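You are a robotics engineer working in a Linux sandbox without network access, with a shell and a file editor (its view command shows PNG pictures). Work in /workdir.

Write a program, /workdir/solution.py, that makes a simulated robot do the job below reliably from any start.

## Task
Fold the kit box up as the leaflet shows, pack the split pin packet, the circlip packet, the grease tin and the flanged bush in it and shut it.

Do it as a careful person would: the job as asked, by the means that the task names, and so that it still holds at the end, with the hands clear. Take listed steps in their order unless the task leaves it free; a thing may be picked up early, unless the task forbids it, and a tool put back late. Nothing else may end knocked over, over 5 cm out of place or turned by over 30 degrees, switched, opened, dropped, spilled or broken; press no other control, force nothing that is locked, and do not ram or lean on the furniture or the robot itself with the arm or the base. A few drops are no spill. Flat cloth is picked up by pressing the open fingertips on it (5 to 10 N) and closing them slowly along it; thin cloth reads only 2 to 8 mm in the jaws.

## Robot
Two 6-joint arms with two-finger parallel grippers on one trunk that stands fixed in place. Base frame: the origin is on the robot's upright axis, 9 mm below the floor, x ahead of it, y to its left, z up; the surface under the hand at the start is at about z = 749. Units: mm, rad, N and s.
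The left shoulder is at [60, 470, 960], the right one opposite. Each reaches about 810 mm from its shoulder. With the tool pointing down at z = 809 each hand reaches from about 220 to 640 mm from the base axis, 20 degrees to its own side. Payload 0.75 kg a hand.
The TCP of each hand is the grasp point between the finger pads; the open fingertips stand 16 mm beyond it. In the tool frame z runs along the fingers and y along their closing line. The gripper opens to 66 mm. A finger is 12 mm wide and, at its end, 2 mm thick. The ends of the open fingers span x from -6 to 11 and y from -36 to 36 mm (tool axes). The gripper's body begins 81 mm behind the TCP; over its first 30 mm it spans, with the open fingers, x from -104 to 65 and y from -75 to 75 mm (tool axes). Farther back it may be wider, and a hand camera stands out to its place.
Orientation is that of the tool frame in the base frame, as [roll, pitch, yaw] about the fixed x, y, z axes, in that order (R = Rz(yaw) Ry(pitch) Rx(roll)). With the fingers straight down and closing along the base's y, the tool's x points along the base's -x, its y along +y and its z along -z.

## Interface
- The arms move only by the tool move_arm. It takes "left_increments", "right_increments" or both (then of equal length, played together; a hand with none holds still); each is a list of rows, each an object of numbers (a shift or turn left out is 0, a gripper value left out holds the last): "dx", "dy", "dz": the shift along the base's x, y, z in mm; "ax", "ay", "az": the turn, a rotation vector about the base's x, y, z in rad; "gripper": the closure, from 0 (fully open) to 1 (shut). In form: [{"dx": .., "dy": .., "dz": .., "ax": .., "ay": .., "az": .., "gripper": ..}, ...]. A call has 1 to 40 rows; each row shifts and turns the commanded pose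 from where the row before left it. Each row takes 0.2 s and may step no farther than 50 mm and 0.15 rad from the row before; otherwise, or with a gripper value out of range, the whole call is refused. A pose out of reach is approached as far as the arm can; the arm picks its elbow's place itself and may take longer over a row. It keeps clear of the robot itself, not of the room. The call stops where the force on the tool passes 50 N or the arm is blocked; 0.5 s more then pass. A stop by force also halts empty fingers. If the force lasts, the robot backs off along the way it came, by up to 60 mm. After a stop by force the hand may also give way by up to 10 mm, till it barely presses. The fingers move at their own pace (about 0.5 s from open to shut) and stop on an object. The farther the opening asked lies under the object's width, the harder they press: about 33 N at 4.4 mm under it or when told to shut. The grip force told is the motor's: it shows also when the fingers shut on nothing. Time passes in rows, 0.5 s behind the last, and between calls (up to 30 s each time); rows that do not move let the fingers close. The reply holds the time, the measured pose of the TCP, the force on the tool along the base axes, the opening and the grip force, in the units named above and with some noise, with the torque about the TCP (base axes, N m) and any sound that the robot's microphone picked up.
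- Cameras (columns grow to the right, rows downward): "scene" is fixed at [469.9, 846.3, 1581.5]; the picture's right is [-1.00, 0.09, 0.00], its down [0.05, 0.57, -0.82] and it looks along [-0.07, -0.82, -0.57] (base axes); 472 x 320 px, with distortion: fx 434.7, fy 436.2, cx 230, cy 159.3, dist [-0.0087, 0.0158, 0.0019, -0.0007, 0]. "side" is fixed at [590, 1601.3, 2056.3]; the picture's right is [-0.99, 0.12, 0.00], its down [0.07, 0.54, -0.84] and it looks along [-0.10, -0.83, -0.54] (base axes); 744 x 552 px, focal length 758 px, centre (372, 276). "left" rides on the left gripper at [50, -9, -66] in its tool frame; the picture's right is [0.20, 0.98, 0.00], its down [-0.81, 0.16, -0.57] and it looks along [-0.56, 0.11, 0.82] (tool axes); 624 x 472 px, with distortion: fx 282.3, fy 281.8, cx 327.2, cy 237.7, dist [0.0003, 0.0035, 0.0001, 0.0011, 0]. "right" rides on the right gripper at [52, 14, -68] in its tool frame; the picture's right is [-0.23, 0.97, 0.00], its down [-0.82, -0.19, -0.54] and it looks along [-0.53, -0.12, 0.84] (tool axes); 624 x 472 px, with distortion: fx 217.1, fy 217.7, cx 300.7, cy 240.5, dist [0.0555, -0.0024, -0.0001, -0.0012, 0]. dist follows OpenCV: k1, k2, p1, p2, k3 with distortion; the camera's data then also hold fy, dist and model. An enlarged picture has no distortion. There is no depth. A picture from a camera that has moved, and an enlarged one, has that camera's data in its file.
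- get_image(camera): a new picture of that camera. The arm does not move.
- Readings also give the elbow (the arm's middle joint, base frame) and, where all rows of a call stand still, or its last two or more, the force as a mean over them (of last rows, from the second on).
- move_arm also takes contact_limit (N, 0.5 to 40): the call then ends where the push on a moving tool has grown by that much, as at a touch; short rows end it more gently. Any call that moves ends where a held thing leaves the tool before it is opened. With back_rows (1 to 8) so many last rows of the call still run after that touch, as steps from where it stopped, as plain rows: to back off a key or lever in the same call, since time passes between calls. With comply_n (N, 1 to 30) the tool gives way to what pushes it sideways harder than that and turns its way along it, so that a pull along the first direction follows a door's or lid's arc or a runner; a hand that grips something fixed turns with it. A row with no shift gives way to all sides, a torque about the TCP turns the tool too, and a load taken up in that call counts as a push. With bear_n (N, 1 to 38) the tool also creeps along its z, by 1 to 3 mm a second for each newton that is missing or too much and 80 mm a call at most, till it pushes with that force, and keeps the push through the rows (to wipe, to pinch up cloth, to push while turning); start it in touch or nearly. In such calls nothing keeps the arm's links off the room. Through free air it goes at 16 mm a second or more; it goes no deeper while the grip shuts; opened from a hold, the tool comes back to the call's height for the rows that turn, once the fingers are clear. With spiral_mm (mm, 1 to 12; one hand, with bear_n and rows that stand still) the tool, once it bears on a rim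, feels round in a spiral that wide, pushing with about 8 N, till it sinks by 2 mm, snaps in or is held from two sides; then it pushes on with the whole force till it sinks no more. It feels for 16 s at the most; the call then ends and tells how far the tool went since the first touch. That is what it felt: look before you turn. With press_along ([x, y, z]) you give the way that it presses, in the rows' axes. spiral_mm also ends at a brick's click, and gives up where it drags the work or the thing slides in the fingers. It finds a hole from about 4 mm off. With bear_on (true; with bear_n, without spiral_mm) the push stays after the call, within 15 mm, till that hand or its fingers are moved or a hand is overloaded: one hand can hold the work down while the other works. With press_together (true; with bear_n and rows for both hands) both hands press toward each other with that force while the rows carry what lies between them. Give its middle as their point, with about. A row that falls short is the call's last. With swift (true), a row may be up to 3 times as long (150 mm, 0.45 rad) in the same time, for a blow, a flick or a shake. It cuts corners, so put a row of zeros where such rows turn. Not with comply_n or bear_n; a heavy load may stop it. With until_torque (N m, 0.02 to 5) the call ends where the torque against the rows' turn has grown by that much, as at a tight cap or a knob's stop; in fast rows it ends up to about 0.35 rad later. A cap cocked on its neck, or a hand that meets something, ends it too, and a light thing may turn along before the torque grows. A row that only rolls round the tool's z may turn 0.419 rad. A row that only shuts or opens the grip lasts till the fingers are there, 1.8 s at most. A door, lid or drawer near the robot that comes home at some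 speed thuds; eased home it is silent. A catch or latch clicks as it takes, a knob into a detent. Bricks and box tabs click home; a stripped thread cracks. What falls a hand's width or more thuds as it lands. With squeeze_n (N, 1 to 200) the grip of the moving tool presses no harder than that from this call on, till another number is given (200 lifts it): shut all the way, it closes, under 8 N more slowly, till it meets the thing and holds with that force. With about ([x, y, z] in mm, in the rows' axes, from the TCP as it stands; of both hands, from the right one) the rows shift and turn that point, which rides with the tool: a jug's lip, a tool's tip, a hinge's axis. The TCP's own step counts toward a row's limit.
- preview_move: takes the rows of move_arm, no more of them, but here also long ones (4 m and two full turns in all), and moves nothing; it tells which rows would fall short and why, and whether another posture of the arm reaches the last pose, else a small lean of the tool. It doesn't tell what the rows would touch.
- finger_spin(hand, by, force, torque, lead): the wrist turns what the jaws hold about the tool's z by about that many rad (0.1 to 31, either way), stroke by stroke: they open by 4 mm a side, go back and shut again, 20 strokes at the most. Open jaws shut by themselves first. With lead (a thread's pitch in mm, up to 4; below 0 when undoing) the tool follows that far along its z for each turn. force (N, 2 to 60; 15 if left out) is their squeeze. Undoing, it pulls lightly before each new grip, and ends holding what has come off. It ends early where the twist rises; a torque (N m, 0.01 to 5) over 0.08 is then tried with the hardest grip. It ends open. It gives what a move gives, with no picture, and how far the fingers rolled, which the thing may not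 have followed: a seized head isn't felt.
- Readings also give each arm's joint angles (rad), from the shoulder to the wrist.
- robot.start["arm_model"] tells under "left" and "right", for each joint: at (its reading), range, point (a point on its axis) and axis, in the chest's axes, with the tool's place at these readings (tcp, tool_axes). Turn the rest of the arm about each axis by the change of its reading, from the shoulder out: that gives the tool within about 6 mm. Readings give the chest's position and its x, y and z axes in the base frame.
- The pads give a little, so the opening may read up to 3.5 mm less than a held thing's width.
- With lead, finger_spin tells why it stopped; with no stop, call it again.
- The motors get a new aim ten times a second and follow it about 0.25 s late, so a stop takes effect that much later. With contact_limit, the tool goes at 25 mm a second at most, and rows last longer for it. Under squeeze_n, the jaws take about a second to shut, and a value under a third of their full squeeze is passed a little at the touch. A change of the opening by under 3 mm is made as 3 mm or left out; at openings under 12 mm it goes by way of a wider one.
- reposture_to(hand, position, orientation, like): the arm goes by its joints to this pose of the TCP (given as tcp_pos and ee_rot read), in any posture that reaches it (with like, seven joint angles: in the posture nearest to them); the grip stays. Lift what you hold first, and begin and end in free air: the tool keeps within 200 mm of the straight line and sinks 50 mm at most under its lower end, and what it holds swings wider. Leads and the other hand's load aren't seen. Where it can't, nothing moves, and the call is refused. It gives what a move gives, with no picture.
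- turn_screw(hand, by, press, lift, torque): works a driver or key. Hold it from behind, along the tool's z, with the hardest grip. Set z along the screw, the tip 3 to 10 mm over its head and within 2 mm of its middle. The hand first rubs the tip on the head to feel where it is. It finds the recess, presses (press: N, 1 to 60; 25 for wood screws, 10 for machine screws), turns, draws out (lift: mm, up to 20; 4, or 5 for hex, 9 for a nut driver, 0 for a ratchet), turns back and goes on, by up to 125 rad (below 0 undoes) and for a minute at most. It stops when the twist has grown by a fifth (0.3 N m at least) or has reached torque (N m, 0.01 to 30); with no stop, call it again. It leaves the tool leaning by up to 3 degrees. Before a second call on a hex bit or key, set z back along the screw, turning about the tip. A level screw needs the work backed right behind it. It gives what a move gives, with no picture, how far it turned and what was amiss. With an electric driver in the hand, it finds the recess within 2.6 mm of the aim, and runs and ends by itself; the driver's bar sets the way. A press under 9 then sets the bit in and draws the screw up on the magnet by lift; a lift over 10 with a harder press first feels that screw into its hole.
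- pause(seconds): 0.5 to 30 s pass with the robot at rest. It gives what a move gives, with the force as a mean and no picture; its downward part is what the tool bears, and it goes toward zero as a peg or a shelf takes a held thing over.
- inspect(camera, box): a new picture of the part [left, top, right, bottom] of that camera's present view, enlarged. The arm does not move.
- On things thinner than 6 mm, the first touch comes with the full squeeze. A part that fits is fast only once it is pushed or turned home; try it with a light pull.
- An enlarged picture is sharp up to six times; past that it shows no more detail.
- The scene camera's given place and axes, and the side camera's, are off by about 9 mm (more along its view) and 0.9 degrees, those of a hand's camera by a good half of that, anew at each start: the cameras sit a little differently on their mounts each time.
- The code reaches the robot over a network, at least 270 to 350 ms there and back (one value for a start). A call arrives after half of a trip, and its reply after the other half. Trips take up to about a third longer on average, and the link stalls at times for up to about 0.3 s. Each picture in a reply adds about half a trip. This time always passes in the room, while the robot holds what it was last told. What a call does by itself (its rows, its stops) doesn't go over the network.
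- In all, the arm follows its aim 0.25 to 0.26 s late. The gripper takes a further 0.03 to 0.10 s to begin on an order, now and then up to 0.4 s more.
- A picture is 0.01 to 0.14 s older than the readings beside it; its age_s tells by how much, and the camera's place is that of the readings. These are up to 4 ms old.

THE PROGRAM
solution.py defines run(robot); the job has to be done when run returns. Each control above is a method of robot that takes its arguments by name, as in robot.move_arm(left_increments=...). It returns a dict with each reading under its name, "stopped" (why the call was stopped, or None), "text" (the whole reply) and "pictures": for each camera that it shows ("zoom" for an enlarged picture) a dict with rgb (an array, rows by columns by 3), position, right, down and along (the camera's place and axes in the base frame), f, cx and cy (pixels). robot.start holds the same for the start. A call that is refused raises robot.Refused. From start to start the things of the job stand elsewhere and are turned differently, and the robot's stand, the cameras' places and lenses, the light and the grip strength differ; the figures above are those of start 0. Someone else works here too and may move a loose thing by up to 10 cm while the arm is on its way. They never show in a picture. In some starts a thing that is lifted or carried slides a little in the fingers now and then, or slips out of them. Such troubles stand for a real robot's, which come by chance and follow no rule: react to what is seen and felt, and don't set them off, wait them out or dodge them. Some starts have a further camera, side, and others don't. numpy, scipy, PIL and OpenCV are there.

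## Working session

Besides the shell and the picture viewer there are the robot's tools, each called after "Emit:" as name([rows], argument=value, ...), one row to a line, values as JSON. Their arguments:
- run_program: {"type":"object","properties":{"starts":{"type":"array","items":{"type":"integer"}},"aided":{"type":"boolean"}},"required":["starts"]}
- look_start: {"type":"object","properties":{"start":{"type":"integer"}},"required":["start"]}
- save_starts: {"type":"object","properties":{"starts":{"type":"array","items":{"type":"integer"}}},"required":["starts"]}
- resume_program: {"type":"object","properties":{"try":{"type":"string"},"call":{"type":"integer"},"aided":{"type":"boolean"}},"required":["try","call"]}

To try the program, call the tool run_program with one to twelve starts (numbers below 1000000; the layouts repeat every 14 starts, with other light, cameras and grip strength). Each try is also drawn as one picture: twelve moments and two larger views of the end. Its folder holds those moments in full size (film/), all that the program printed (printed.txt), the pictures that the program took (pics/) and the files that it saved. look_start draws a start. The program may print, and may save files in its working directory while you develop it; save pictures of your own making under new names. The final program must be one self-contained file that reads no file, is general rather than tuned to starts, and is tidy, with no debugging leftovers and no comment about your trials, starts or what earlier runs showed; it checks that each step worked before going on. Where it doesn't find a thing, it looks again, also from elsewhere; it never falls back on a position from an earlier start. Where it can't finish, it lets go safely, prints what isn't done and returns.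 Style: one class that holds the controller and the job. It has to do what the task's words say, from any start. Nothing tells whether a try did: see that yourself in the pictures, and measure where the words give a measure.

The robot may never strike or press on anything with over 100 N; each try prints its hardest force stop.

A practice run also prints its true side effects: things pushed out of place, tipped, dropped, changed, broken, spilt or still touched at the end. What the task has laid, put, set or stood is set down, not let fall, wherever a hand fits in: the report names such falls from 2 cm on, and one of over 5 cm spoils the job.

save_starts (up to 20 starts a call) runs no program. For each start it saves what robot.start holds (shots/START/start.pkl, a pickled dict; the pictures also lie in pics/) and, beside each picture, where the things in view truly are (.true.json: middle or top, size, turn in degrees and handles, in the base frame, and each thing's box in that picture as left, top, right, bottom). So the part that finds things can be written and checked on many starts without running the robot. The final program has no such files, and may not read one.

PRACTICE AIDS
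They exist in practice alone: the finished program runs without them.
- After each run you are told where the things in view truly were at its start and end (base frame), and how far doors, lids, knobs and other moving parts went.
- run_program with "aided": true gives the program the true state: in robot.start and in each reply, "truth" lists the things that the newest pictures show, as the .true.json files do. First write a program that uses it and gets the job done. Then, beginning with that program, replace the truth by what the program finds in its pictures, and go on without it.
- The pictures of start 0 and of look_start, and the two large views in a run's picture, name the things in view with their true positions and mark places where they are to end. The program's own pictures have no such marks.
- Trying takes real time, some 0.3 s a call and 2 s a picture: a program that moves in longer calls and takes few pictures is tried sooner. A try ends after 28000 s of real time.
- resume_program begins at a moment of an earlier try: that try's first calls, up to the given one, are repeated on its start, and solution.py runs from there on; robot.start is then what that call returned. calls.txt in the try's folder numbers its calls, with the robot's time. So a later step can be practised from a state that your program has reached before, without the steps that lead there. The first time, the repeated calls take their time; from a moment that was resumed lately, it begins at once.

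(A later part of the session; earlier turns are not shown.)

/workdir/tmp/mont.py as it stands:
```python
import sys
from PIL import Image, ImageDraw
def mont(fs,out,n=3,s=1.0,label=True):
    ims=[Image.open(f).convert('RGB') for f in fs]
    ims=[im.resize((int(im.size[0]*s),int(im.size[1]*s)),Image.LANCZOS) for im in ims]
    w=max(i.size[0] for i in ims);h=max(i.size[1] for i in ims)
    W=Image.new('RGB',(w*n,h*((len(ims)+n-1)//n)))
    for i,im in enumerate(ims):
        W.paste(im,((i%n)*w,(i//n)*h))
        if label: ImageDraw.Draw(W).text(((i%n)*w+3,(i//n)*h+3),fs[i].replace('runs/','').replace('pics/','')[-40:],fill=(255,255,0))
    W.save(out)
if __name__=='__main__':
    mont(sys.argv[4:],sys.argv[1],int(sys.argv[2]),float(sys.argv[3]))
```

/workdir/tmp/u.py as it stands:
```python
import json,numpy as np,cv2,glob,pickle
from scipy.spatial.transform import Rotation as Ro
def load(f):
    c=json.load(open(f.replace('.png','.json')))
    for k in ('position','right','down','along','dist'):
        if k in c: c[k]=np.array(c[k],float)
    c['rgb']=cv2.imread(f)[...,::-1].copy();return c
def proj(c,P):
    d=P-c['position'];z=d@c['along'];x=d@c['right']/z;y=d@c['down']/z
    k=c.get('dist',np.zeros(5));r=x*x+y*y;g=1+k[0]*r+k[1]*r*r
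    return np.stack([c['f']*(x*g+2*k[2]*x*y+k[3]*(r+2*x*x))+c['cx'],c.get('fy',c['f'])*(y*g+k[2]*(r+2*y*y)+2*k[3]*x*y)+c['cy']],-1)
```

```bash
cd /workdir && mkdir -p dev && cat > dev/kin.py <<'E'
import numpy as np, pickle
from scipy.spatial.transform import Rotation as Ro
SIGN={'left':-1,'right':1}
def rx(a): c,s=np.cos(a),np.sin(a);return np.array([[1,0,0],[0,c,-s],[0,s,c]])
def ry(a): c,s=np.cos(a),np.sin(a);return np.array([[c,0,s],[0,1,0],[-s,0,c]])
def rz(a): c,s=np.cos(a),np.sin(a);return np.array([[c,-s,0],[s,c,0],[0,0,1]])
def pose(R=None,p=(0,0,0)):
    T=np.eye(4);T[:3,3]=p
    if R is not None:T[:3,:3]=R
    return T
def rv(R): return Ro.from_matrix(R).as_rotvec()
def vr(v): return Ro.from_rotvec(v).as_matrix()
def sh(h): return np.array([60,-470*SIGN[h],960.])
UP=np.array([59.55,0,300]);L1=np.linalg.norm(UP);B1=np.arctan2(UP[0],UP[2]);L2=300.;L3=199.8
def fk(h,a):
    R=rz(a[0])@ry(a[1]);p=sh(h)+R@UP;R=R@ry(a[2]);p=p+R[:,2]*L2;R=R@rz(a[3])@ry(a[4])@rz(a[5]);return pose(R,p+R[:,2]*L3)
def ik(h,T,near=None):
    w=T[:3,3]-L3*T[:3,2]-sh(h);a0=np.arctan2(w[1],w[0]);r=np.hypot(*w[:2]);d=np.linalg.norm(w)
    if d>L1+L2-1: return None
    e=np.arccos((d*d-L1*L1-L2*L2)/(2*L1*L2));a1=np.arctan2(r,w[2])-np.arctan2(L2*np.sin(e),L1+L2*np.cos(e))-B1;a2=e+B1
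    M=(rz(a0)@ry(a1+a2)).T@T[:3,:3]
    a=np.array([a0,a1,a2,np.arctan2(M[1,2],M[0,2]),np.arccos(np.clip(M[2,2],-1,1)),np.arctan2(M[2,1],-M[2,0])])
    if near is None: return a
    b=a+[0,0,0,np.pi,-2*a[4],np.pi];c=[near+(x-near+np.pi)%(2*np.pi)-np.pi for x in (a,b)]
    return min(c,key=lambda x:np.abs(x-near).sum())
def joints(h,r): s=SIGN[h];return np.delete(r[h+'_joint angles'],2)*[s,1,1,s,1,s]
def read(h,r): return pose(Ro.from_euler('xyz',r[h+'_ee_rot']).as_matrix(),r[h+'_tcp_pos'])
def tool(head,tilt=0,roll=0): return rz(np.radians(head))@ry(np.pi-np.radians(tilt))@rz(np.radians(roll))
def between(A,B,step=30,turn=.12):
    v=rv(B[:3,:3]@A[:3,:3].T);d=B[:3,3]-A[:3,3];n=max(1,int(np.ceil(max(np.linalg.norm(d)/step,np.linalg.norm(v)/turn))))
    return [pose(vr(v*k/n)@A[:3,:3],A[:3,3]+d*k/n) for k in range(1,n+1)]
class Raw:
    def __init__(s,robot):
        s.robot=robot;s.r=robot.start;s.cmd={h:read(h,s.r) for h in SIGN};s.log=[]
    def go(s,h,T,g=None,step=30,turn=.12,rest=0,**k):
        rows=[];path=between(s.cmd[h],T,step,turn)+[T]*rest
        for P in path:
            d=P[:3,3]-s.cmd[h][:3,3];v=rv(P[:3,:3]@s.cmd[h][:3,:3].T);s.cmd[h]=P
            rows.append(dict(zip(('dx','dy','dz','ax','ay','az'),map(float,[*d,*v]))))
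            if g is not None: rows[-1]['gripper']=g
        for i in range(0,len(rows),40):
            s.r=s.robot.move_arm(**{h+'_increments':rows[i:i+40]},**k)
            if s.r['stopped']: print('STOP',s.r['stopped'])
        s.log.append(('move',h,path,dict(s.r)))
    def pic(s,c,box=None):
        r=s.robot.get_image(camera=c) if box is None else s.robot.inspect(camera=c,box=[int(b) for b in box])
        p=list(r['pictures'].values())[0];s.log.append(('pic',c,p,dict(s.r)));return p
    def save(s): pickle.dump(s.log,open('log.pkl','wb'))
E
cat > solution.py <<'E'
import sys;sys.path[:0]=['/workdir/dev','/workdir/tmp']
from kin import *
from u import proj
def run(robot):
    s=Raw(robot);b=[t for t in robot.start['truth'] if t['name']=='kit box'][0]
    B=pose(rz(np.radians(b['yaw'])),b['centre']);c=(B@[0,30,0,1])[:3]
    rng=np.random.default_rng(0)
    park={'left':pose(tool(-20),[380,380,1000]),'right':pose(tool(0),[280,-470,1080])}
    for h,o in (('right','left'),('left','right')):
        s.go(o,park[o],rest=1);n=0
        cam=robot.start['pictures'][h];C=np.linalg.inv(read(h,robot.start))@pose(np.c_[cam['right'],cam['down'],cam['along']],cam['position'])
        while n<24:
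            d=c-sh(h);hd=np.degrees(np.arctan2(d[1],d[0]))
            R=rz(np.radians(hd))@vr([rng.uniform(-.6,.6),rng.uniform(-.8,.3),0])@tool(rng.uniform(-80,80))
            ray=R@C[:3,:3]@[0,-.35,1];ray/=np.linalg.norm(ray)
            p=c-ray*rng.uniform(170,330)-R@C[:3,3];T=pose(R,p);a=ik(h,T)
            if a is None or a[2]<.55 or p[2]<c[2]+90 or p[0]<240 or (p-200*R[:,2])[0]<230 or a[4]<.35 or ray[2]>-.55: continue
            if any(ik(h,P) is None or ik(h,P)[4]<.25 for P in between(s.cmd[h],T)): continue
            s.go(h,T,rest=2);s.pic(h);n+=1
        s.go(h,pose(tool(0),s.cmd[h][:3,3]*[1,1,0]+[0,150*(h=='left'),1000]))
    s.go('left',park['left'])
    cam=robot.start['pictures']['scene'];p=np.array([430,-100,950.]);v=p-cam['position'];v/=np.linalg.norm(v)
    z=np.cross(v,[0,0,1]);z/=np.linalg.norm(z);z*=np.sign(z[0])
    z=np.cross(z,v);z*=-np.sign(z[2])
    for x,g in ((-v,1),(-v,0),(np.cross(v,z),1)):
        s.go('right',pose(np.c_[x,np.cross(z,x),z],p),g=g,rest=3)
        for q,w in ((p-30*z,45),(p-90*z,100)):
            u=proj(cam,q);s.pic('scene',[max(0,u[0]-w),max(0,u[1]-w*.68),min(472,u[0]+w),min(320,u[1]+w*.68)])
        s.pic('right')
    s.save()
E
```

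```text
(no output)
```

Emit:
run_program(starts=[8,3], aided=true)

```text
start 8: the program ran to its end; ended at 207 s after 113 calls; force stops 0; side effects: none; picture: runs/005_start8/film.png
truly, at the start (base frame, mm): kit box middle [341.0, -181.0, 751.0], turned -128.0 degrees; split pin packet middle [534.0, 71.0, 762.0], turned -177.0 degrees; kit box inside top [343.0, -182.0, 752.0], turned -128.0 degrees; circlip packet middle [486.0, -7.0, 761.0], turned -80.0 degrees; grease tin middle [404.0, 54.0, 762.0], turned 139.0 degrees; flanged bush middle [476.0, 135.0, 761.0], turned -98.0 degrees; kit box front wall middle [266.0, -121.0, 751.0], turned to -0.0 degrees (shut 90.0, open 0.0); kit box wall top middle [244.0, -104.0, 751.0], turned to -0.0 degrees (shut 90.0, open 0.0); kit box left front ear middle [343.0, -22.0, 751.0], turned to -0.0 degrees (shut 90.0, open 0.0); kit box left side middle [420.0, -82.0, 751.0], turned to 0.0 degrees (shut 90.0, open 0.0); kit box inner wall middle [223.0, -87.0, 751.0], turned to -0.0 degrees (shut 90.0, open 0.0); service kit tray middle [479.0, 78.0, 756.0], turned -125.0 degrees; kit box back wall middle [417.0, -241.0, 751.0], turned to -0.0 degrees (shut 90.0, open 0.0); kit box right side middle [263.0, -280.0, 751.0], turned to 0.0 degrees (shut 90.0, open 0.0); kit box right front ear middle [187.0, -219.0, 751.0], turned to -0.0 degrees (shut 90.0, open 0.0); kit box left back ear middle [495.0, -142.0, 751.0], turned to 0.0 degrees (shut 90.0, open 0.0)
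truly, at the end (base frame, mm): kit box middle [341.0, -181.0, 751.0], turned -128.0 degrees; split pin packet middle [534.0, 71.0, 762.0], turned -177.0 degrees; kit box inside top [343.0, -182.0, 752.0], turned -128.0 degrees; circlip packet middle [486.0, -7.0, 761.0], turned -80.0 degrees; grease tin middle [404.0, 54.0, 762.0], turned 139.0 degrees; flanged bush middle [476.0, 135.0, 761.0], turned -98.0 degrees; kit box left side middle [420.0, -82.0, 751.0], turned to 0.0 degrees (shut 90.0, open 0.0); kit box left back ear middle [495.0, -142.0, 751.0], turned to 0.0 degrees (shut 90.0, open 0.0); kit box left front ear middle [343.0, -22.0, 751.0], turned to -0.0 degrees (shut 90.0, open 0.0); kit box back wall middle [417.0, -241.0, 751.0], turned to -0.0 degrees (shut 90.0, open 0.0); kit box front wall middle [266.0, -121.0, 751.0], turned to -0.0 degrees (shut 90.0, open 0.0); kit box left lid wing middle [562.0, -208.0, 751.0], turned to 0.0 degrees (shut 90.0, open 0.0); kit box wall top middle [244.0, -104.0, 751.0], turned to -0.0 degrees (shut 90.0, open 0.0); service kit tray middle [479.0, 78.0, 756.0], turned -125.0 degrees; kit box inner wall middle [223.0, -87.0, 751.0], turned to -0.0 degrees (shut 90.0, open 0.0); kit box lid middle [488.0, -297.0, 751.0], turned to 0.0 degrees (shut 90.0, open 0.0)
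truly, parts that move: kit box front wall turns from 90 (shut) to 0 (open) degrees: -0 at the start, -0 to -0 on the way, -0 at the end; kit box wall top turns from 90 (shut) to 0 (open) degrees: -0 at the start, -0 to -0 on the way, -0 at the end; kit box left front ear turns from 90 (shut) to 0 (open) degrees: -0 at the start, -0 to -0 on the way, -0 at the end; kit box left side turns from 90 (shut) to 0 (open) degrees: 0 at the start, 0 to 0 on the way, 0 at the end; kit box inner wall turns from 90 (shut) to 0 (open) degrees: -0 at the start, -0 to -0 on the way, -0 at the end; kit box back wall turns from 90 (shut) to 0 (open) degrees: -0 at the start, -0 to -0 on the way, -0 at the end; kit box right side turns from 90 (shut) to 0 (open) degrees: 0 at the start, 0 to 0 on the way, 0 at the end; kit box right front ear turns from 90 (shut) to 0 (open) degrees: -0 at the start, -0 to -0 on the way, -0 at the end

start 3: the program ran to its end; ended at 213 s after 113 calls; force stops 0; side effects: none; picture: runs/005_start3/film.png
truly, at the start (base frame, mm): kit box middle [308.0, -150.0, 736.0], turned -95.0 degrees; split pin packet middle [407.0, 177.0, 747.0], turned 70.0 degrees; kit box inside top [309.0, -150.0, 737.0], turned -95.0 degrees; circlip packet middle [417.0, 73.0, 747.0], turned -16.0 degrees; grease tin middle [333.0, 55.0, 747.0], turned -41.0 degrees; flanged bush middle [296.0, 137.0, 747.0], turned 53.0 degrees; service kit tray middle [354.0, 123.0, 741.0], turned -80.0 degrees; kit box left side middle [318.0, -24.0, 736.0], turned to 0.0 degrees (shut 90.0, open 0.0); kit box left back ear middle [413.0, -32.0, 736.0], turned to 0.0 degrees (shut 90.0, open 0.0); kit box back wall middle [404.0, -158.0, 736.0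], turned to -0.0 degrees (shut 90.0, open 0.0); kit box front wall middle [212.0, -142.0, 736.0], turned to -0.0 degrees (shut 90.0, open 0.0); kit box right side middle [297.0, -276.0, 736.0], turned to 0.0 degrees (shut 90.0, open 0.0); kit box wall top middle [184.0, -140.0, 736.0], turned to -0.0 degrees (shut 90.0, open 0.0); kit box right back ear middle [393.0, -283.0, 736.0], turned to 0.0 degrees (shut 90.0, open 0.0); kit box left front ear middle [221.0, -16.0, 736.0], turned to -0.0 degrees (shut 90.0, open 0.0); kit box right front ear middle [200.0, -267.0, 736.0], turned to -0.0 degrees (shut 90.0, open 0.0)
truly, at the end (base frame, mm): kit box middle [308.0, -150.0, 736.0], turned -95.0 degrees; split pin packet middle [407.0, 177.0, 747.0], turned 70.0 degrees; kit box inside top [309.0, -150.0, 737.0], turned -95.0 degrees; circlip packet middle [417.0, 73.0, 747.0], turned -16.0 degrees; grease tin middle [333.0, 55.0, 747.0], turned -41.0 degrees; flanged bush middle [296.0, 137.0, 747.0], turned 53.0 degrees; kit box back wall middle [404.0, -158.0, 736.0], turned to -0.0 degrees (shut 90.0, open 0.0); kit box left back ear middle [413.0, -32.0, 736.0], turned to 0.0 degrees (shut 90.0, open 0.0); kit box lid middle [494.0, -165.0, 736.0], turned to -0.0 degrees (shut 90.0, open 0.0); kit box left lid wing middle [507.0, -50.0, 736.0], turned to 0.0 degrees (shut 90.0, open 0.0); kit box left side middle [318.0, -24.0, 736.0], turned to 0.0 degrees (shut 90.0, open 0.0); kit box lid flap middle [580.0, -172.0, 736.0], turned to 0.0 degrees (shut 90.0, open 0.0); kit box right back ear middle [393.0, -283.0, 736.0], turned to 0.0 degrees (shut 90.0, open 0.0); kit box right lid wing middle [488.0, -281.0, 736.0], turned to 0.0 degrees (shut 90.0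, open 0.0); kit box right side middle [297.0, -276.0, 736.0], turned to 0.0 degrees (shut 90.0, open 0.0); kit box front wall middle [212.0, -142.0, 736.0], turned to -0.0 degrees (shut 90.0, open 0.0)
truly, parts that move: kit box left side turns from 90 (shut) to 0 (open) degrees: 0 at the start, 0 to 0 on the way, 0 at the end; kit box left back ear turns from 90 (shut) to 0 (open) degrees: 0 at the start, 0 to 0 on the way, 0 at the end; kit box back wall turns from 90 (shut) to 0 (open) degrees: -0 at the start, -0 to -0 on the way, -0 at the end; kit box front wall turns from 90 (shut) to 0 (open) degrees: -0 at the start, -0 to -0 on the way, -0 at the end; kit box right side turns from 90 (shut) to 0 (open) degrees: 0 at the start, 0 to 0 on the way, 0 at the end; kit box wall top turns from 90 (shut) to 0 (open) degrees: -0 at the start, -0 to -0 on the way, -0 at the end; kit box right back ear turns from 90 (shut) to 0 (open) degrees: 0 at the start, 0 to 0 on the way, 0 at the end; kit box left front ear turns from 90 (shut) to 0 (open) degrees: -0 at the start, -0 to -0 on the way, -0 at the end
```

```bash
cd /workdir; cat runs/005_start*/printed.txt | head; python3 tmp/mont.py tmp/m.png 3 1.3 $(ls runs/005_start8/pics/*.png | tail -9); cat > tmp/a.py <<'E'
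import sys;sys.path[:0]=['dev','tmp']
from kin import *
np.set_printoptions(suppress=True,linewidth=200,precision=1)
for st in (8,3):
  L=pickle.load(open(f'runs/005_start{st}/log.pkl','rb'))
  for H in SIGN:
    X=[]
    for k,h,path,r in L:
        if k=='move' and h==H and len(path)>4:
            q=joints(h,r);a=ik(h,read(h,r),q);c=ik(h,path[-1],q);d=ik(h,path[-3],q)-ik(h,path[-4],q)
            X.append(np.r_[(a-c)*1000,d*1000,(a-q)*1000,r[h+'_force'],read(h,r)[:3,3]-path[-1][:3,3]])
    X=np.array(X);print(st,H,'fk-vs-joints',X[:,12:18].mean(0),X[:,12:18].std(0))
    if st==8 and H=='right': print(X[:14,[0,6,1,7,2,8,3,9,4,10,5,11,18,19,20,21,22,23]].round(0).astype(int))
    for j in range(6):
        p=X[X[:,6+j]>8,j];m=X[X[:,6+j]<-8,j];print('  j',j,'+: %.1f±%.1f  -: %.1f±%.1f'%(p.mean(),p.std(),m.mean(),m.std()))
E
python3 tmp/a.py
```

```text
8 left fk-vs-joints [ 0.1 -0.2  0.1 -0.  -0.6 -1.2] [0.5 0.7 0.9 1.5 1.1 1.5]
  j 0 +: 1.6±3.6  -: 4.6±4.8
  j 1 +: -6.3±12.2  -: 24.8±7.7
  j 2 +: -2.9±16.5  -: 14.1±24.7
  j 3 +: -20.4±19.0  -: -5.5±13.2
  j 4 +: -6.3±13.4  -: 10.8±21.4
  j 5 +: 9.7±13.0  -: -1.5±13.2
8 right fk-vs-joints [-0.  -0.1 -0.1  0.4 -0.5  0.6] [0.7 0.9 1.  1.2 1.2 1.4]
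[[  -9  -36    3   59   -2  -69   17    3   16   61    4 -131   -4   -1    0   -2   -1    1]
 [  -9   51    1   20  -18   19   22  -41   34  -56   -8  -35    1    1    1   -1    0    5]
 [  -3  -31    3  -36    7   47    7   38    7  -29   -3   52    2    1   -1   -3   -1   -2]
 [  -7   -6   18  -27  -32   13    1   10   60   -7   -1 -125    3    2    0   -2    0    2]
 [ -14    4  -12   60    7  -50   16   14   22   26  -18  106   -2   -2    0   -3   -4    4]
 [  -2   66  -21   59   17  -61   12  -62   -5   93  -15  144   -1   -2    1   -3   -3    3]
 [  -6  -22    5   34  -17  -57   14   24   37   58  -11 -133   -3   -3    0   -2   -1    3]
 [ -12   -6   -6  -47   -7   85   29   53   35  -99  -34   33    2    2   -1   -2   -1    2]
 [   0    2  -20   67   19 -119   -8   20   -7  118   -1   90   -2   -3    0   -1   -4    3]
 [ -10   13  -13    3   -3   18   22  -24   12  -27  -21  -84    0    2    1   -1   -2    5]
 [   2  -21    6  -18    6   31    1   22    5  -41   -6   78    3    2   -1   -3   -2   -4]
 [   4   60    5  -36    9  -18   -1  -32    1   58   -2   70    0    1   -3   -2   -1   -4]
 [  -3  -23  -15   70   15  -81   12    3   -2   54   -7 -131   -3   -2   -1   -3   -2    3]
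 [  -5  -11   12   24  -21  -37   13   10   38   30    1 -124   -4   -4    0   -2   -1    2]]
  j 0 +: -7.6±5.3  -: -5.8±3.8
  j 1 +: -4.2±11.7  -: 7.3±7.2
  j 2 +: -10.7±13.2  -: -3.6±15.1
  j 3 +: 13.7±13.8  -: 18.9±8.3
  j 4 +: 15.5±14.5  -: 23.8±15.6
  j 5 +: -14.2±10.6  -: -11.6±15.1
3 left fk-vs-joints [ 0.  -0.2  0.8 -0.2 -1.1 -0.6] [0.7 1.  1.8 1.5 1.3 1.4]
  j 0 +: 0.5±4.5  -: 1.8±4.5
  j 1 +: -2.0±10.4  -: 20.2±12.6
  j 2 +: -1.4±13.4  -: 16.7±14.4
  j 3 +: -11.1±14.5  -: -8.0±12.3
  j 4 +: -1.9±18.2  -: 5.4±19.7
  j 5 +: 3.5±14.3  -: -0.9±9.8
3 right fk-vs-joints [ 0.  -0.3  0.1 -0.  -0.1  1. ] [0.8 0.9 1.  1.2 1.2 1. ]
  j 0 +: -13.2±4.6  -: -9.3±4.4
  j 1 +: -0.9±10.6  -: 10.4±8.3
  j 2 +: -6.4±12.3  -: 1.4±15.7
  j 3 +: 2.5±7.5  -: 16.1±5.1
  j 4 +: 13.7±12.6  -: 17.1±15.5
  j 5 +: -15.6±11.3  -: -7.0±6.7
```

View /workdir/tmp/m.png

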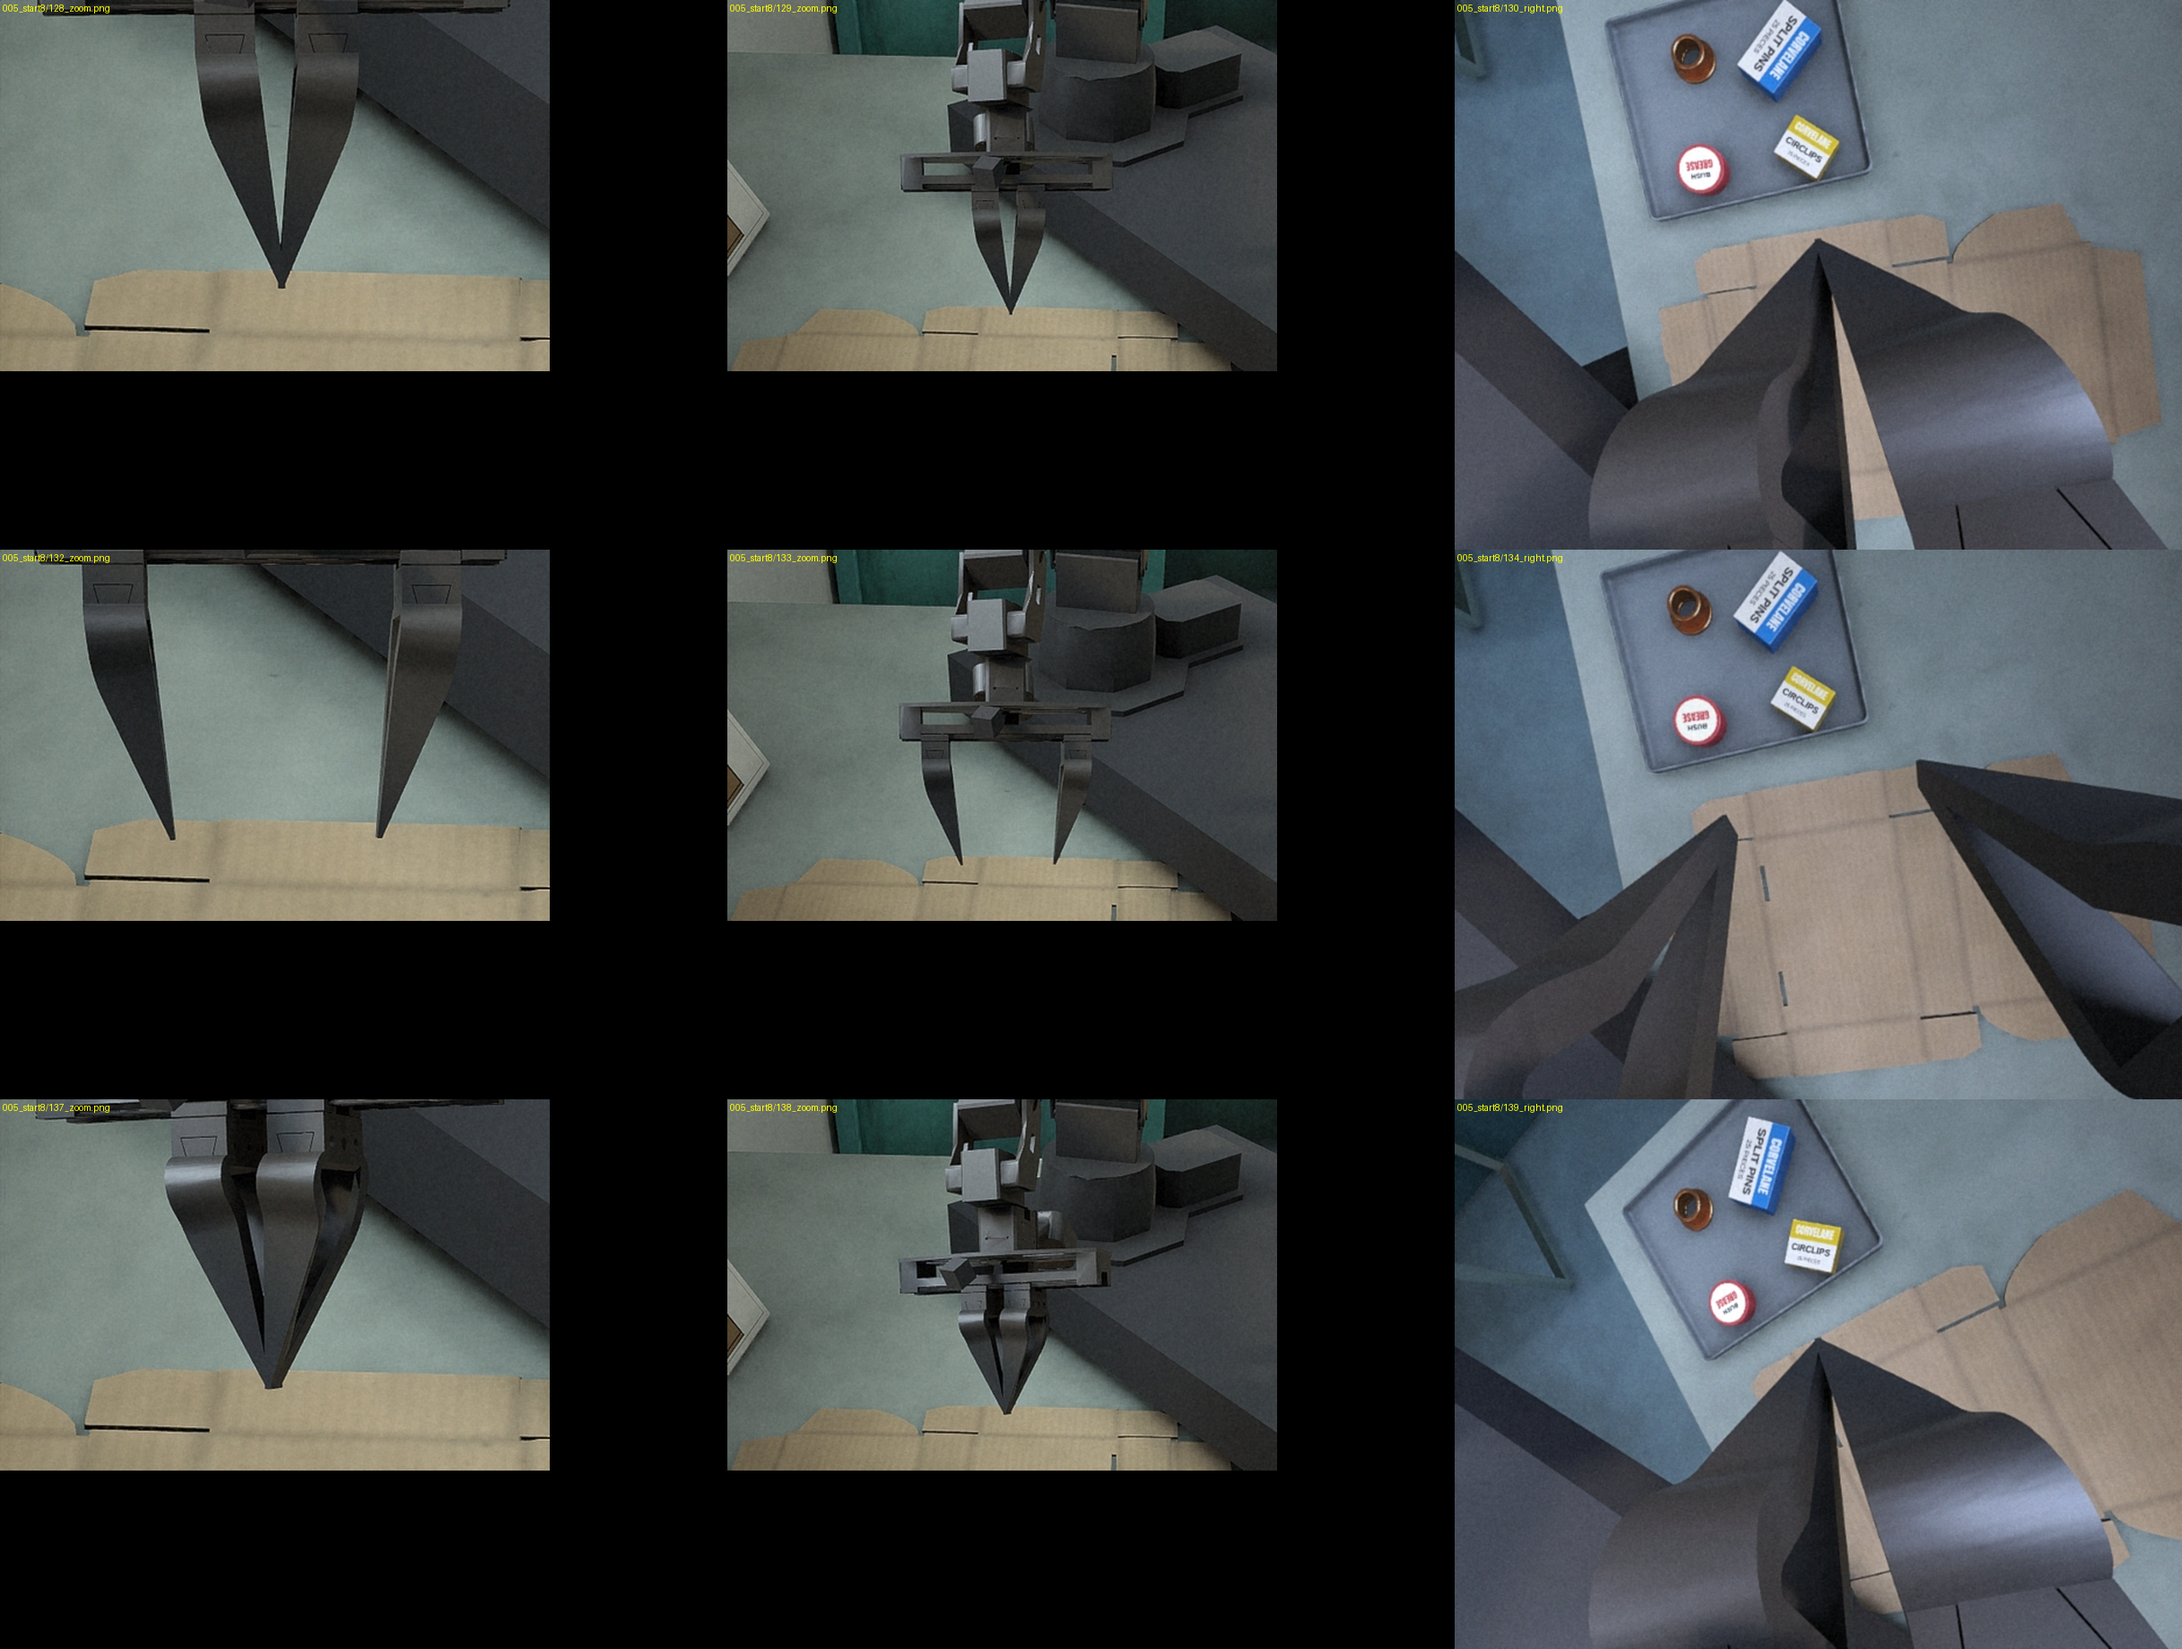

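```bash
cd /workdir && cat > tmp/a.py <<'E'
import sys;sys.path[:0]=['dev','tmp']
from kin import *
from scipy.optimize import least_squares
np.set_printoptions(suppress=True,linewidth=200,precision=1)
def grav(a):
    R0=rz(a[0]);R1=R0@ry(a[1]);e=R1@UP;R2=R1@ry(a[2]);w=e+R2[:,2]*L2;R3=R2@rz(a[3]);R4=R3@ry(a[4]);R5=R4@rz(a[5])
    ax=[R0[:,2],R0[:,1],R0[:,1],R2[:,2],R3[:,1],R4[:,2]];pt=[0*e,0*e,e,w,w,w]
    ms=[(1,.79,R1@[20,0,226]),(2,.32,e+R2[:,2]*106),(3,.41,e+R2[:,2]*251),(4,.115,w+R4[:,2]*47),(5,.85,w+R5@[-17,0,100])]
    return np.array([sum(np.cross(p-pt[j],[0,0,-9.81e-3*m])@ax[j] for k,m,p in ms if k>=j) for j in range(6)])
for st in (8,3):
  L=pickle.load(open(f'runs/005_start{st}/log.pkl','rb'))
  ks=set()
  for l in L: ks|={(k,str(v)) for k,v in l[3].items() if k not in L[0][3] and 'allow' not in k}
  print(ks)
  S=pickle.load(open(f'shots/{st}/start.pkl','rb'))
  for H in SIGN:
    X=[];R0=read(H,S)[:3,:3].T@tool(0)
    for k,h,path,r in L[:-12]:
        if k=='move' and h==H and len(path)>4:
            q=joints(h,r);a=ik(h,read(h,r),q);d=ik(h,path[-3],q)-ik(h,path[-4],q)
            X.append((a,path[-1],d,grav(a)))
    D=np.array([x[2] for x in X]);G=np.array([x[3] for x in X]);ok=np.abs(D)>.012
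    def res(p):
        E=np.array([a-ik(H,pose(P[:3,:3]@R0@vr(p[3:6]/1e3),P[:3,3]+p[:3]),a) for a,P,d,g in X])*1e3
        return (E+np.sign(D)*(p[6:12]+np.abs(G)*p[18:24])-G*p[12:18])*ok
    p=least_squares(lambda p:np.r_[res(p).ravel(),p[12:]*.05],np.zeros(24),loss='soft_l1',f_scale=2).x
    print(st,H,'off',p[:6],'dead',p[6:12],'+G',p[18:],'sag',p[12:18],'res',res(p).std(0),np.median(np.abs(res(p)),0),G.mean(0))
E
python3 tmp/a.py
```

```text
{('right_mean force', '[-0.21, -0.06, 0.96]'), ('left_mean force', '[1.8, -6.46, -0.38]'), ('left_mean force', '[2.97, -1.15, 0.11]'), ('left_mean force', '[3.23, -0.54, -0.05]'), ('right_mean force', '[1.89, 0.33, 0.86]'), ('left_mean force', '[0.61, -0.52, 0.72]'), ('left_mean force', '[3.27, -0.81, -0.12]'), ('left_mean force', '[2.01, -4.44, -1.12]'), ('right_mean force', '[1.33, 2.73, -1.36]'), ('right_mean force', '[2.05, 0.27, 0.68]'), ('left_mean force', '[-1.74, 2.28, 0.27]'), ('right_mean force', '[-2.25, -1.25, -0.12]'), ('right_mean force', '[2.29, 0.37, 0.74]'), ('left_mean force', '[-2.83, 5.35, -0.1]'), ('left_mean force', '[-2.5, 3.77, -0.71]'), ('right_mean force', '[0.5, 0.47, 1.16]'), ('right_mean force', '[0.24, 0.17, 0.91]'), ('right_mean force', '[-2.56, -2.27, -0.44]'), ('left_mean force', '[3.41, -1.03, -0.1]'), ('right_mean force', '[2.62, 1.77, -1.1]'), ('right_mean force', '[2.0, 0.12, 0.89]'), ('right_mean force', '[2.41, 0.33, 0.36]'), ('left_mean force', '[-1.69, 4.05, 0.8]'), ('left_mean force', '[3.38, -0.85, 0.74]'), ('right_mean force', '[1.7, -0.11, 0.83]'), ('left_mean force', '[2.09, -5.26, -0.8]'), ('right_mean force', '[2.02, 0.47, 0.36]'), ('left_mean force', '[2.32, -4.1, -1.36]'), ('left_mean force', '[1.82, -4.84, -0.64]'), ('left_mean force', '[3.21, -0.35, -0.17]'), ('right_mean force',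 '[1.68, 2.32, -0.19]'), ('right_mean force', '[1.95, 0.24, 0.74]'), ('left_mean force', '[3.19, -0.87, 0.5]'), ('right_mean force', '[1.99, 0.22, 1.04]'), ('right_mean force', '[2.12, -0.02, 0.34]'), ('right_mean force', '[-3.69, -1.68, -0.42]'), ('left_mean force', '[3.01, -0.86, 0.26]'), ('right_mean force', '[-2.7, -4.48, -0.91]'), ('right_mean force', '[2.3, 0.1, 0.69]'), ('right_mean force', '[-3.46, -2.64, -0.56]'), ('right_mean force', '[2.42, 1.17, -0.62]'), ('right_mean force', '[0.04, 0.44, -1.5]'), ('left_mean force', '[1.99, -3.42, -1.42]'), ('left_mean force', '[-0.04, 0.13, 1.25]'), ('left_mean force', '[3.24, -0.91, -0.24]'), ('left_mean force', '[-1.96, 3.4, 0.16]'), ('right_mean force', '[2.2, 0.08, 1.05]'), ('right_mean force', '[1.98, 0.21, 0.55]'), ('left_mean force', '[-1.38, 1.92, -0.75]'), ('right_mean force', '[-1.21, -2.51, -0.31]'), ('right_mean force', '[-2.32, -2.31, -0.08]'), ('left_mean force', '[-2.85, 5.37, -0.73]'), ('left_mean force', '[-2.75, 5.71, -0.68]'), ('left_mean force', '[3.31, -0.89, 0.15]'), ('right_mean force', '[2.51, 2.6, -0.61]'), ('right_mean force', '[1.61, 0.41, 0.56]'), ('right_mean force', '[2.33, 0.4, 0.6]'), ('left_mean force', '[2.8, -4.91, -1.41]'), ('left_mean force', '[3.26, -0.59, 0.08]'), ('left_mean force', '[3.35, -0.68, 0.27]'), ('right_mean force', '[1.97, 0.49, 0.48]'), ('left_mean force', '[3.22, -1.12, 0.48]'), ('left_mean force', '[3.56, -0.82, 0.31]'), ('right_mean force', '[2.14, -0.1, 0.63]'), ('right_mean force', '[-1.45, -1.36, 0.28]'), ('left_mean force', '[2.28, -2.69, -1.55]'), ('right_mean force', '[-1.53, -3.73, -0.53]'), ('right_mean force', '[3.21, 0.7, -1.14]'), ('right_mean force', '[2.23, 0.67, 0.03]'), ('left_mean force', '[3.14, -0.93, -0.07]'), ('right_mean force', '[2.02, 0.34, 0.86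]'), ('right_mean force', '[-2.22, -1.7, -1.15]'), ('left_mean force', '[3.25, -1.19, 0.02]'), ('left_mean force', '[1.6, -3.59, -0.19]'), ('left_mean force', '[3.08, -0.8, 0.09]'), ('right_mean force', '[1.91, 0.47, 0.87]'), ('right_mean force', '[1.9, 0.35, 0.95]'), ('right hand out of reach, approached as far as the arm can', 'row 4 (row 4: joint 6 at its end (1 is at the shoulder); short by 2.0 mm and 0.07 rad)'), ('left_mean force', '[3.36, -0.76, 0.16]'), ('right_mean force', '[2.76, 0.83, -0.09]'), ('right_mean force', '[-1.6, -2.85, -0.68]'), ('left_mean force', '[3.22, -1.14, 0.32]'), ('left_mean force', '[3.04, -0.85, -0.07]'), ('left_mean force', '[3.39, -0.86, 0.08]'), ('left_mean force', '[-3.7, 4.72, 0.2]'), ('left_mean force', '[-3.78, 4.77, 0.6]'), ('left_mean force', '[3.25, -1.07, -0.11]'), ('left_mean force', '[3.4, -0.82, 0.15]'), ('left_mean force', '[2.89, -1.02, -0.1]'), ('left_mean force', '[-2.01, 5.82, -0.64]'), ('right_mean force', '[2.0, -0.09, 0.86]'), ('right_mean force', '[-1.78, -1.68, 0.2]'), ('right_mean force', '[2.4, 0.42, 0.46]'), ('left_mean force', '[3.1, -1.12, 0.11]'), ('right_mean force', '[-2.5, -0.84, -0.04]'), ('right_mean force', '[1.74, 0.27, 0.58]'), ('right_mean force', '[1.99, 0.36, 0.63]'), ('left_mean force', '[2.61, -6.65, -1.13]'), ('left_mean force', '[2.93, -5.12, -0.93]'), ('left_mean force', '[2.86, -0.92, 0.17]'), ('right_mean force', '[-1.91, -2.62, -0.57]')}
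8 left off [-0.  -0.7  9.4  4.3 -3.4  0.8] dead [ 0.5 13.4 17.6  0.2  6.2  1.5] +G [ 0.   0.4 -2.7  4.7 -5.4 14.3] sag [ 0.   2.7  1.3  3.9  2.8 -2.3] res [1.8 3.1 6.5 2.  2.8 3.6] [0.3 0.7 4.6 0.8 1.6 1.7] [ 0.   9.3  4.4  0.1  0.3 -0. ]
8 right off [-0.   0.6  9.5 -2.6 -7.  -4.9] dead [ 1.4  3.4 18.5  2.9  5.9  2.1] +G [ -0.    1.4  -2.9  -4.3 -10.3  -7.3] sag [-0.   2.7  2.   9.   8.5 -3.2] res [1.5 2.6 3.1 2.  2.5 3.4] [0.6 0.7 2.  1.2 1.8 1.3] [ 0.   6.7  3.8 -0.  -0.   0. ]
{('right_mean force', '[0.52, 0.02, -1.91]'), ('right_mean force', '[-0.15, -0.38, -1.66]'), ('left_mean force', '[2.92, -1.04, 0.8]'), ('left_mean force', '[2.91, -0.82, 1.08]'), ('left_mean force', '[2.74, -0.67, 0.28]'), ('left_mean force', '[2.75, -0.87, 0.49]'), ('left_mean force', '[-2.78, 2.87, 0.84]'), ('left_mean force', '[-1.41, 4.8, 0.0]'), ('left_mean force', '[2.6, -6.41, -0.36]'), ('right_mean force', '[0.41, 0.39, -1.82]'), ('right_mean force', '[2.55, 0.78, -1.49]'), ('right_mean force', '[2.95, 1.18, 0.28]'), ('right_mean force', '[0.13, 0.23, -2.13]'), ('left_mean force', '[2.42, -2.73, -0.84]'), ('right_mean force', '[2.42, 1.11, -0.74]'), ('left_mean force', '[-1.46, 2.18, -0.18]'), ('left_mean force', '[2.78, -0.69, 0.71]'), ('right_mean force', '[0.56, 0.06, -1.92]'), ('left_mean force', '[3.1, -0.73, 0.67]'), ('right_mean force', '[0.15, 0.01, -2.04]'), ('right_mean force', '[-2.67, -2.55, -0.06]'), ('right_mean force', '[-2.03, -2.06, -0.63]'), ('right_mean force', '[0.36, 0.16, -1.96]'), ('left_mean force', '[-2.36, 5.49, 0.24]'), ('left_mean force', '[2.83, -1.15, 0.42]'), ('right_mean force', '[-2.14, -1.94, -0.28]'), ('right_mean force', '[0.1, 0.15, -1.81]'), ('right_mean force', '[0.15, 0.13, -1.87]'), ('right_mean force', '[-2.72, -1.86, -0.11]'), ('left_mean force',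 '[3.36, -4.36, -1.52]'), ('left_mean force', '[2.71, -3.85, -1.83]'), ('left_mean force', '[3.18, -0.92, 0.47]'), ('left_mean force', '[3.01, -0.84, 0.54]'), ('right_mean force', '[0.44, 0.54, -1.59]'), ('left_mean force', '[2.41, -0.8, -0.38]'), ('right_mean force', '[-4.04, -2.62, -0.86]'), ('right_mean force', '[0.31, 0.21, -1.85]'), ('right_mean force', '[2.61, 3.47, -0.85]'), ('right_mean force', '[0.2, 0.28, -1.88]'), ('right_mean force', '[0.06, 0.52, -1.79]'), ('right_mean force', '[-2.18, -4.06, -0.96]'), ('left_mean force', '[2.72, -1.23, 0.6]'), ('right_mean force', '[0.36, 0.12, -1.79]'), ('left_mean force', '[-2.88, 4.61, -0.48]'), ('left_mean force', '[0.28, -0.48, -2.22]'), ('left_mean force', '[2.7, -0.88, 0.76]'), ('right_mean force', '[0.1, 0.13, -1.66]'), ('right_mean force', '[0.24, 0.03, -1.81]'), ('left_mean force', '[3.29, -0.61, 0.71]'), ('right_mean force', '[-2.48, -1.5, -0.12]'), ('right_mean force', '[-2.35, -0.77, -0.34]'), ('left_mean force', '[3.02, -0.85, 0.45]'), ('right_mean force', '[0.23, 0.06, -1.37]'), ('right_mean force', '[-0.14, 0.8, 1.09]'), ('left_mean force', '[-2.57, 3.96, 0.55]'), ('left_mean force', '[3.3, -0.95, 0.5]'), ('right_mean force', '[-2.8, -2.23, -0.38]'), ('left_mean force', '[-3.51, 3.98, 0.4]'), ('left_mean force', '[3.03, -3.36, -1.68]'), ('right_mean force', '[-2.48, -4.06, -0.98]'), ('right_mean force', '[2.87, 1.26, -0.98]'), ('left_mean force', '[2.89, -0.5, 0.5]'), ('left_mean force', '[2.79, -0.72, 0.58]'), ('right_mean force', '[0.18, 0.41, -2.19]'), ('right_mean force', '[0.57, 0.13, -1.61]'), ('right_mean force', '[2.42, 2.97, -1.58]'), ('left_mean force', '[3.33, -1.13, 0.71]'), ('right_mean force', '[2.54, 2.52, -1.11]'), ('right_mean force', '[-3.56, -2.96, -0.06]'), ('left_mean force', '[1.37, -3.26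, -1.63]'), ('left_mean force', '[-1.63, 2.19, 1.06]'), ('left_mean force', '[2.87, -4.8, -0.49]'), ('right_mean force', '[0.02, -0.09, -1.79]'), ('left_mean force', '[3.08, -0.66, 1.11]'), ('left_mean force', '[3.05, -0.83, 0.48]'), ('left_mean force', '[2.79, -4.53, -1.0]'), ('left_mean force', '[2.44, -0.82, -0.1]'), ('right_mean force', '[2.83, 1.16, -1.2]'), ('left_mean force', '[-3.01, 4.33, 0.1]'), ('right_mean force', '[0.36, -0.17, -1.7]'), ('right_mean force', '[0.49, 0.3, -2.01]'), ('left_mean force', '[0.36, -0.63, -1.5]'), ('left_mean force', '[2.83, -0.62, 0.66]'), ('left_mean force', '[2.9, -1.0, 0.94]'), ('left_mean force', '[1.91, -2.19, -1.52]'), ('left_mean force', '[1.91, -3.59, -1.53]'), ('right_mean force', '[2.54, 0.89, -0.81]'), ('right_mean force', '[0.57, 0.82, 0.99]'), ('right_mean force', '[0.13, -0.05, -1.88]'), ('left_mean force', '[2.95, -0.65, 1.12]'), ('right_mean force', '[-3.14, -1.76, -0.51]'), ('left_mean force', '[2.9, -0.88, 0.65]'), ('right_mean force', '[0.16, 0.43, -1.91]'), ('left_mean force', '[-3.06, 3.68, 0.53]'), ('left_mean force', '[2.71, -3.91, -0.64]'), ('left_mean force', '[2.87, -0.6, 1.01]'), ('right hand out of reach, approached as far as the arm can', 'row 11 (row 11: joint 6 at its end (1 is at the shoulder); short by 1.0 mm and 0.087 rad)'), ('right_mean force', '[-2.91, -1.0, 0.27]'), ('right_mean force', '[0.23, 0.27, -1.99]'), ('right_mean force', '[-2.05, -2.79, 0.06]'), ('left_mean force', '[-0.96, 2.81, 0.03]')}
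3 left off [-0.5 -1.9  6.1  1.  -5.6  2.1] dead [  0.7  -5.2 -13.3   1.5   5.1   2.8] +G [ 0.   2.3  5.2  1.9 -0.9 31.9] sag [-0.   2.2  2.  16.1  6.  65.5] res [1.6 4.5 8.9 3.4 6.4 5.3] [0.2 1.  2.5 1.7 2.6 1.1] [ 0.   9.1  4.2  0.2  0.3 -0. ]
3 right off [ 2.2 -1.3  7.5 -4.4  2.6 -5.8] dead [  2.5   6.7 -10.1   3.9   4.9   4.5] +G [-0.   0.9  5.  -7.  -1.7 12.5] sag [  0.    2.3   2.    3.7  31.3 -27.2] res [2.5 3.7 7.  2.4 5.3 2.6] [1.5 2.5 4.  1.1 3.6 0.9] [ 0.   6.5  3.7 -0.1 -0.1  0. ]
```

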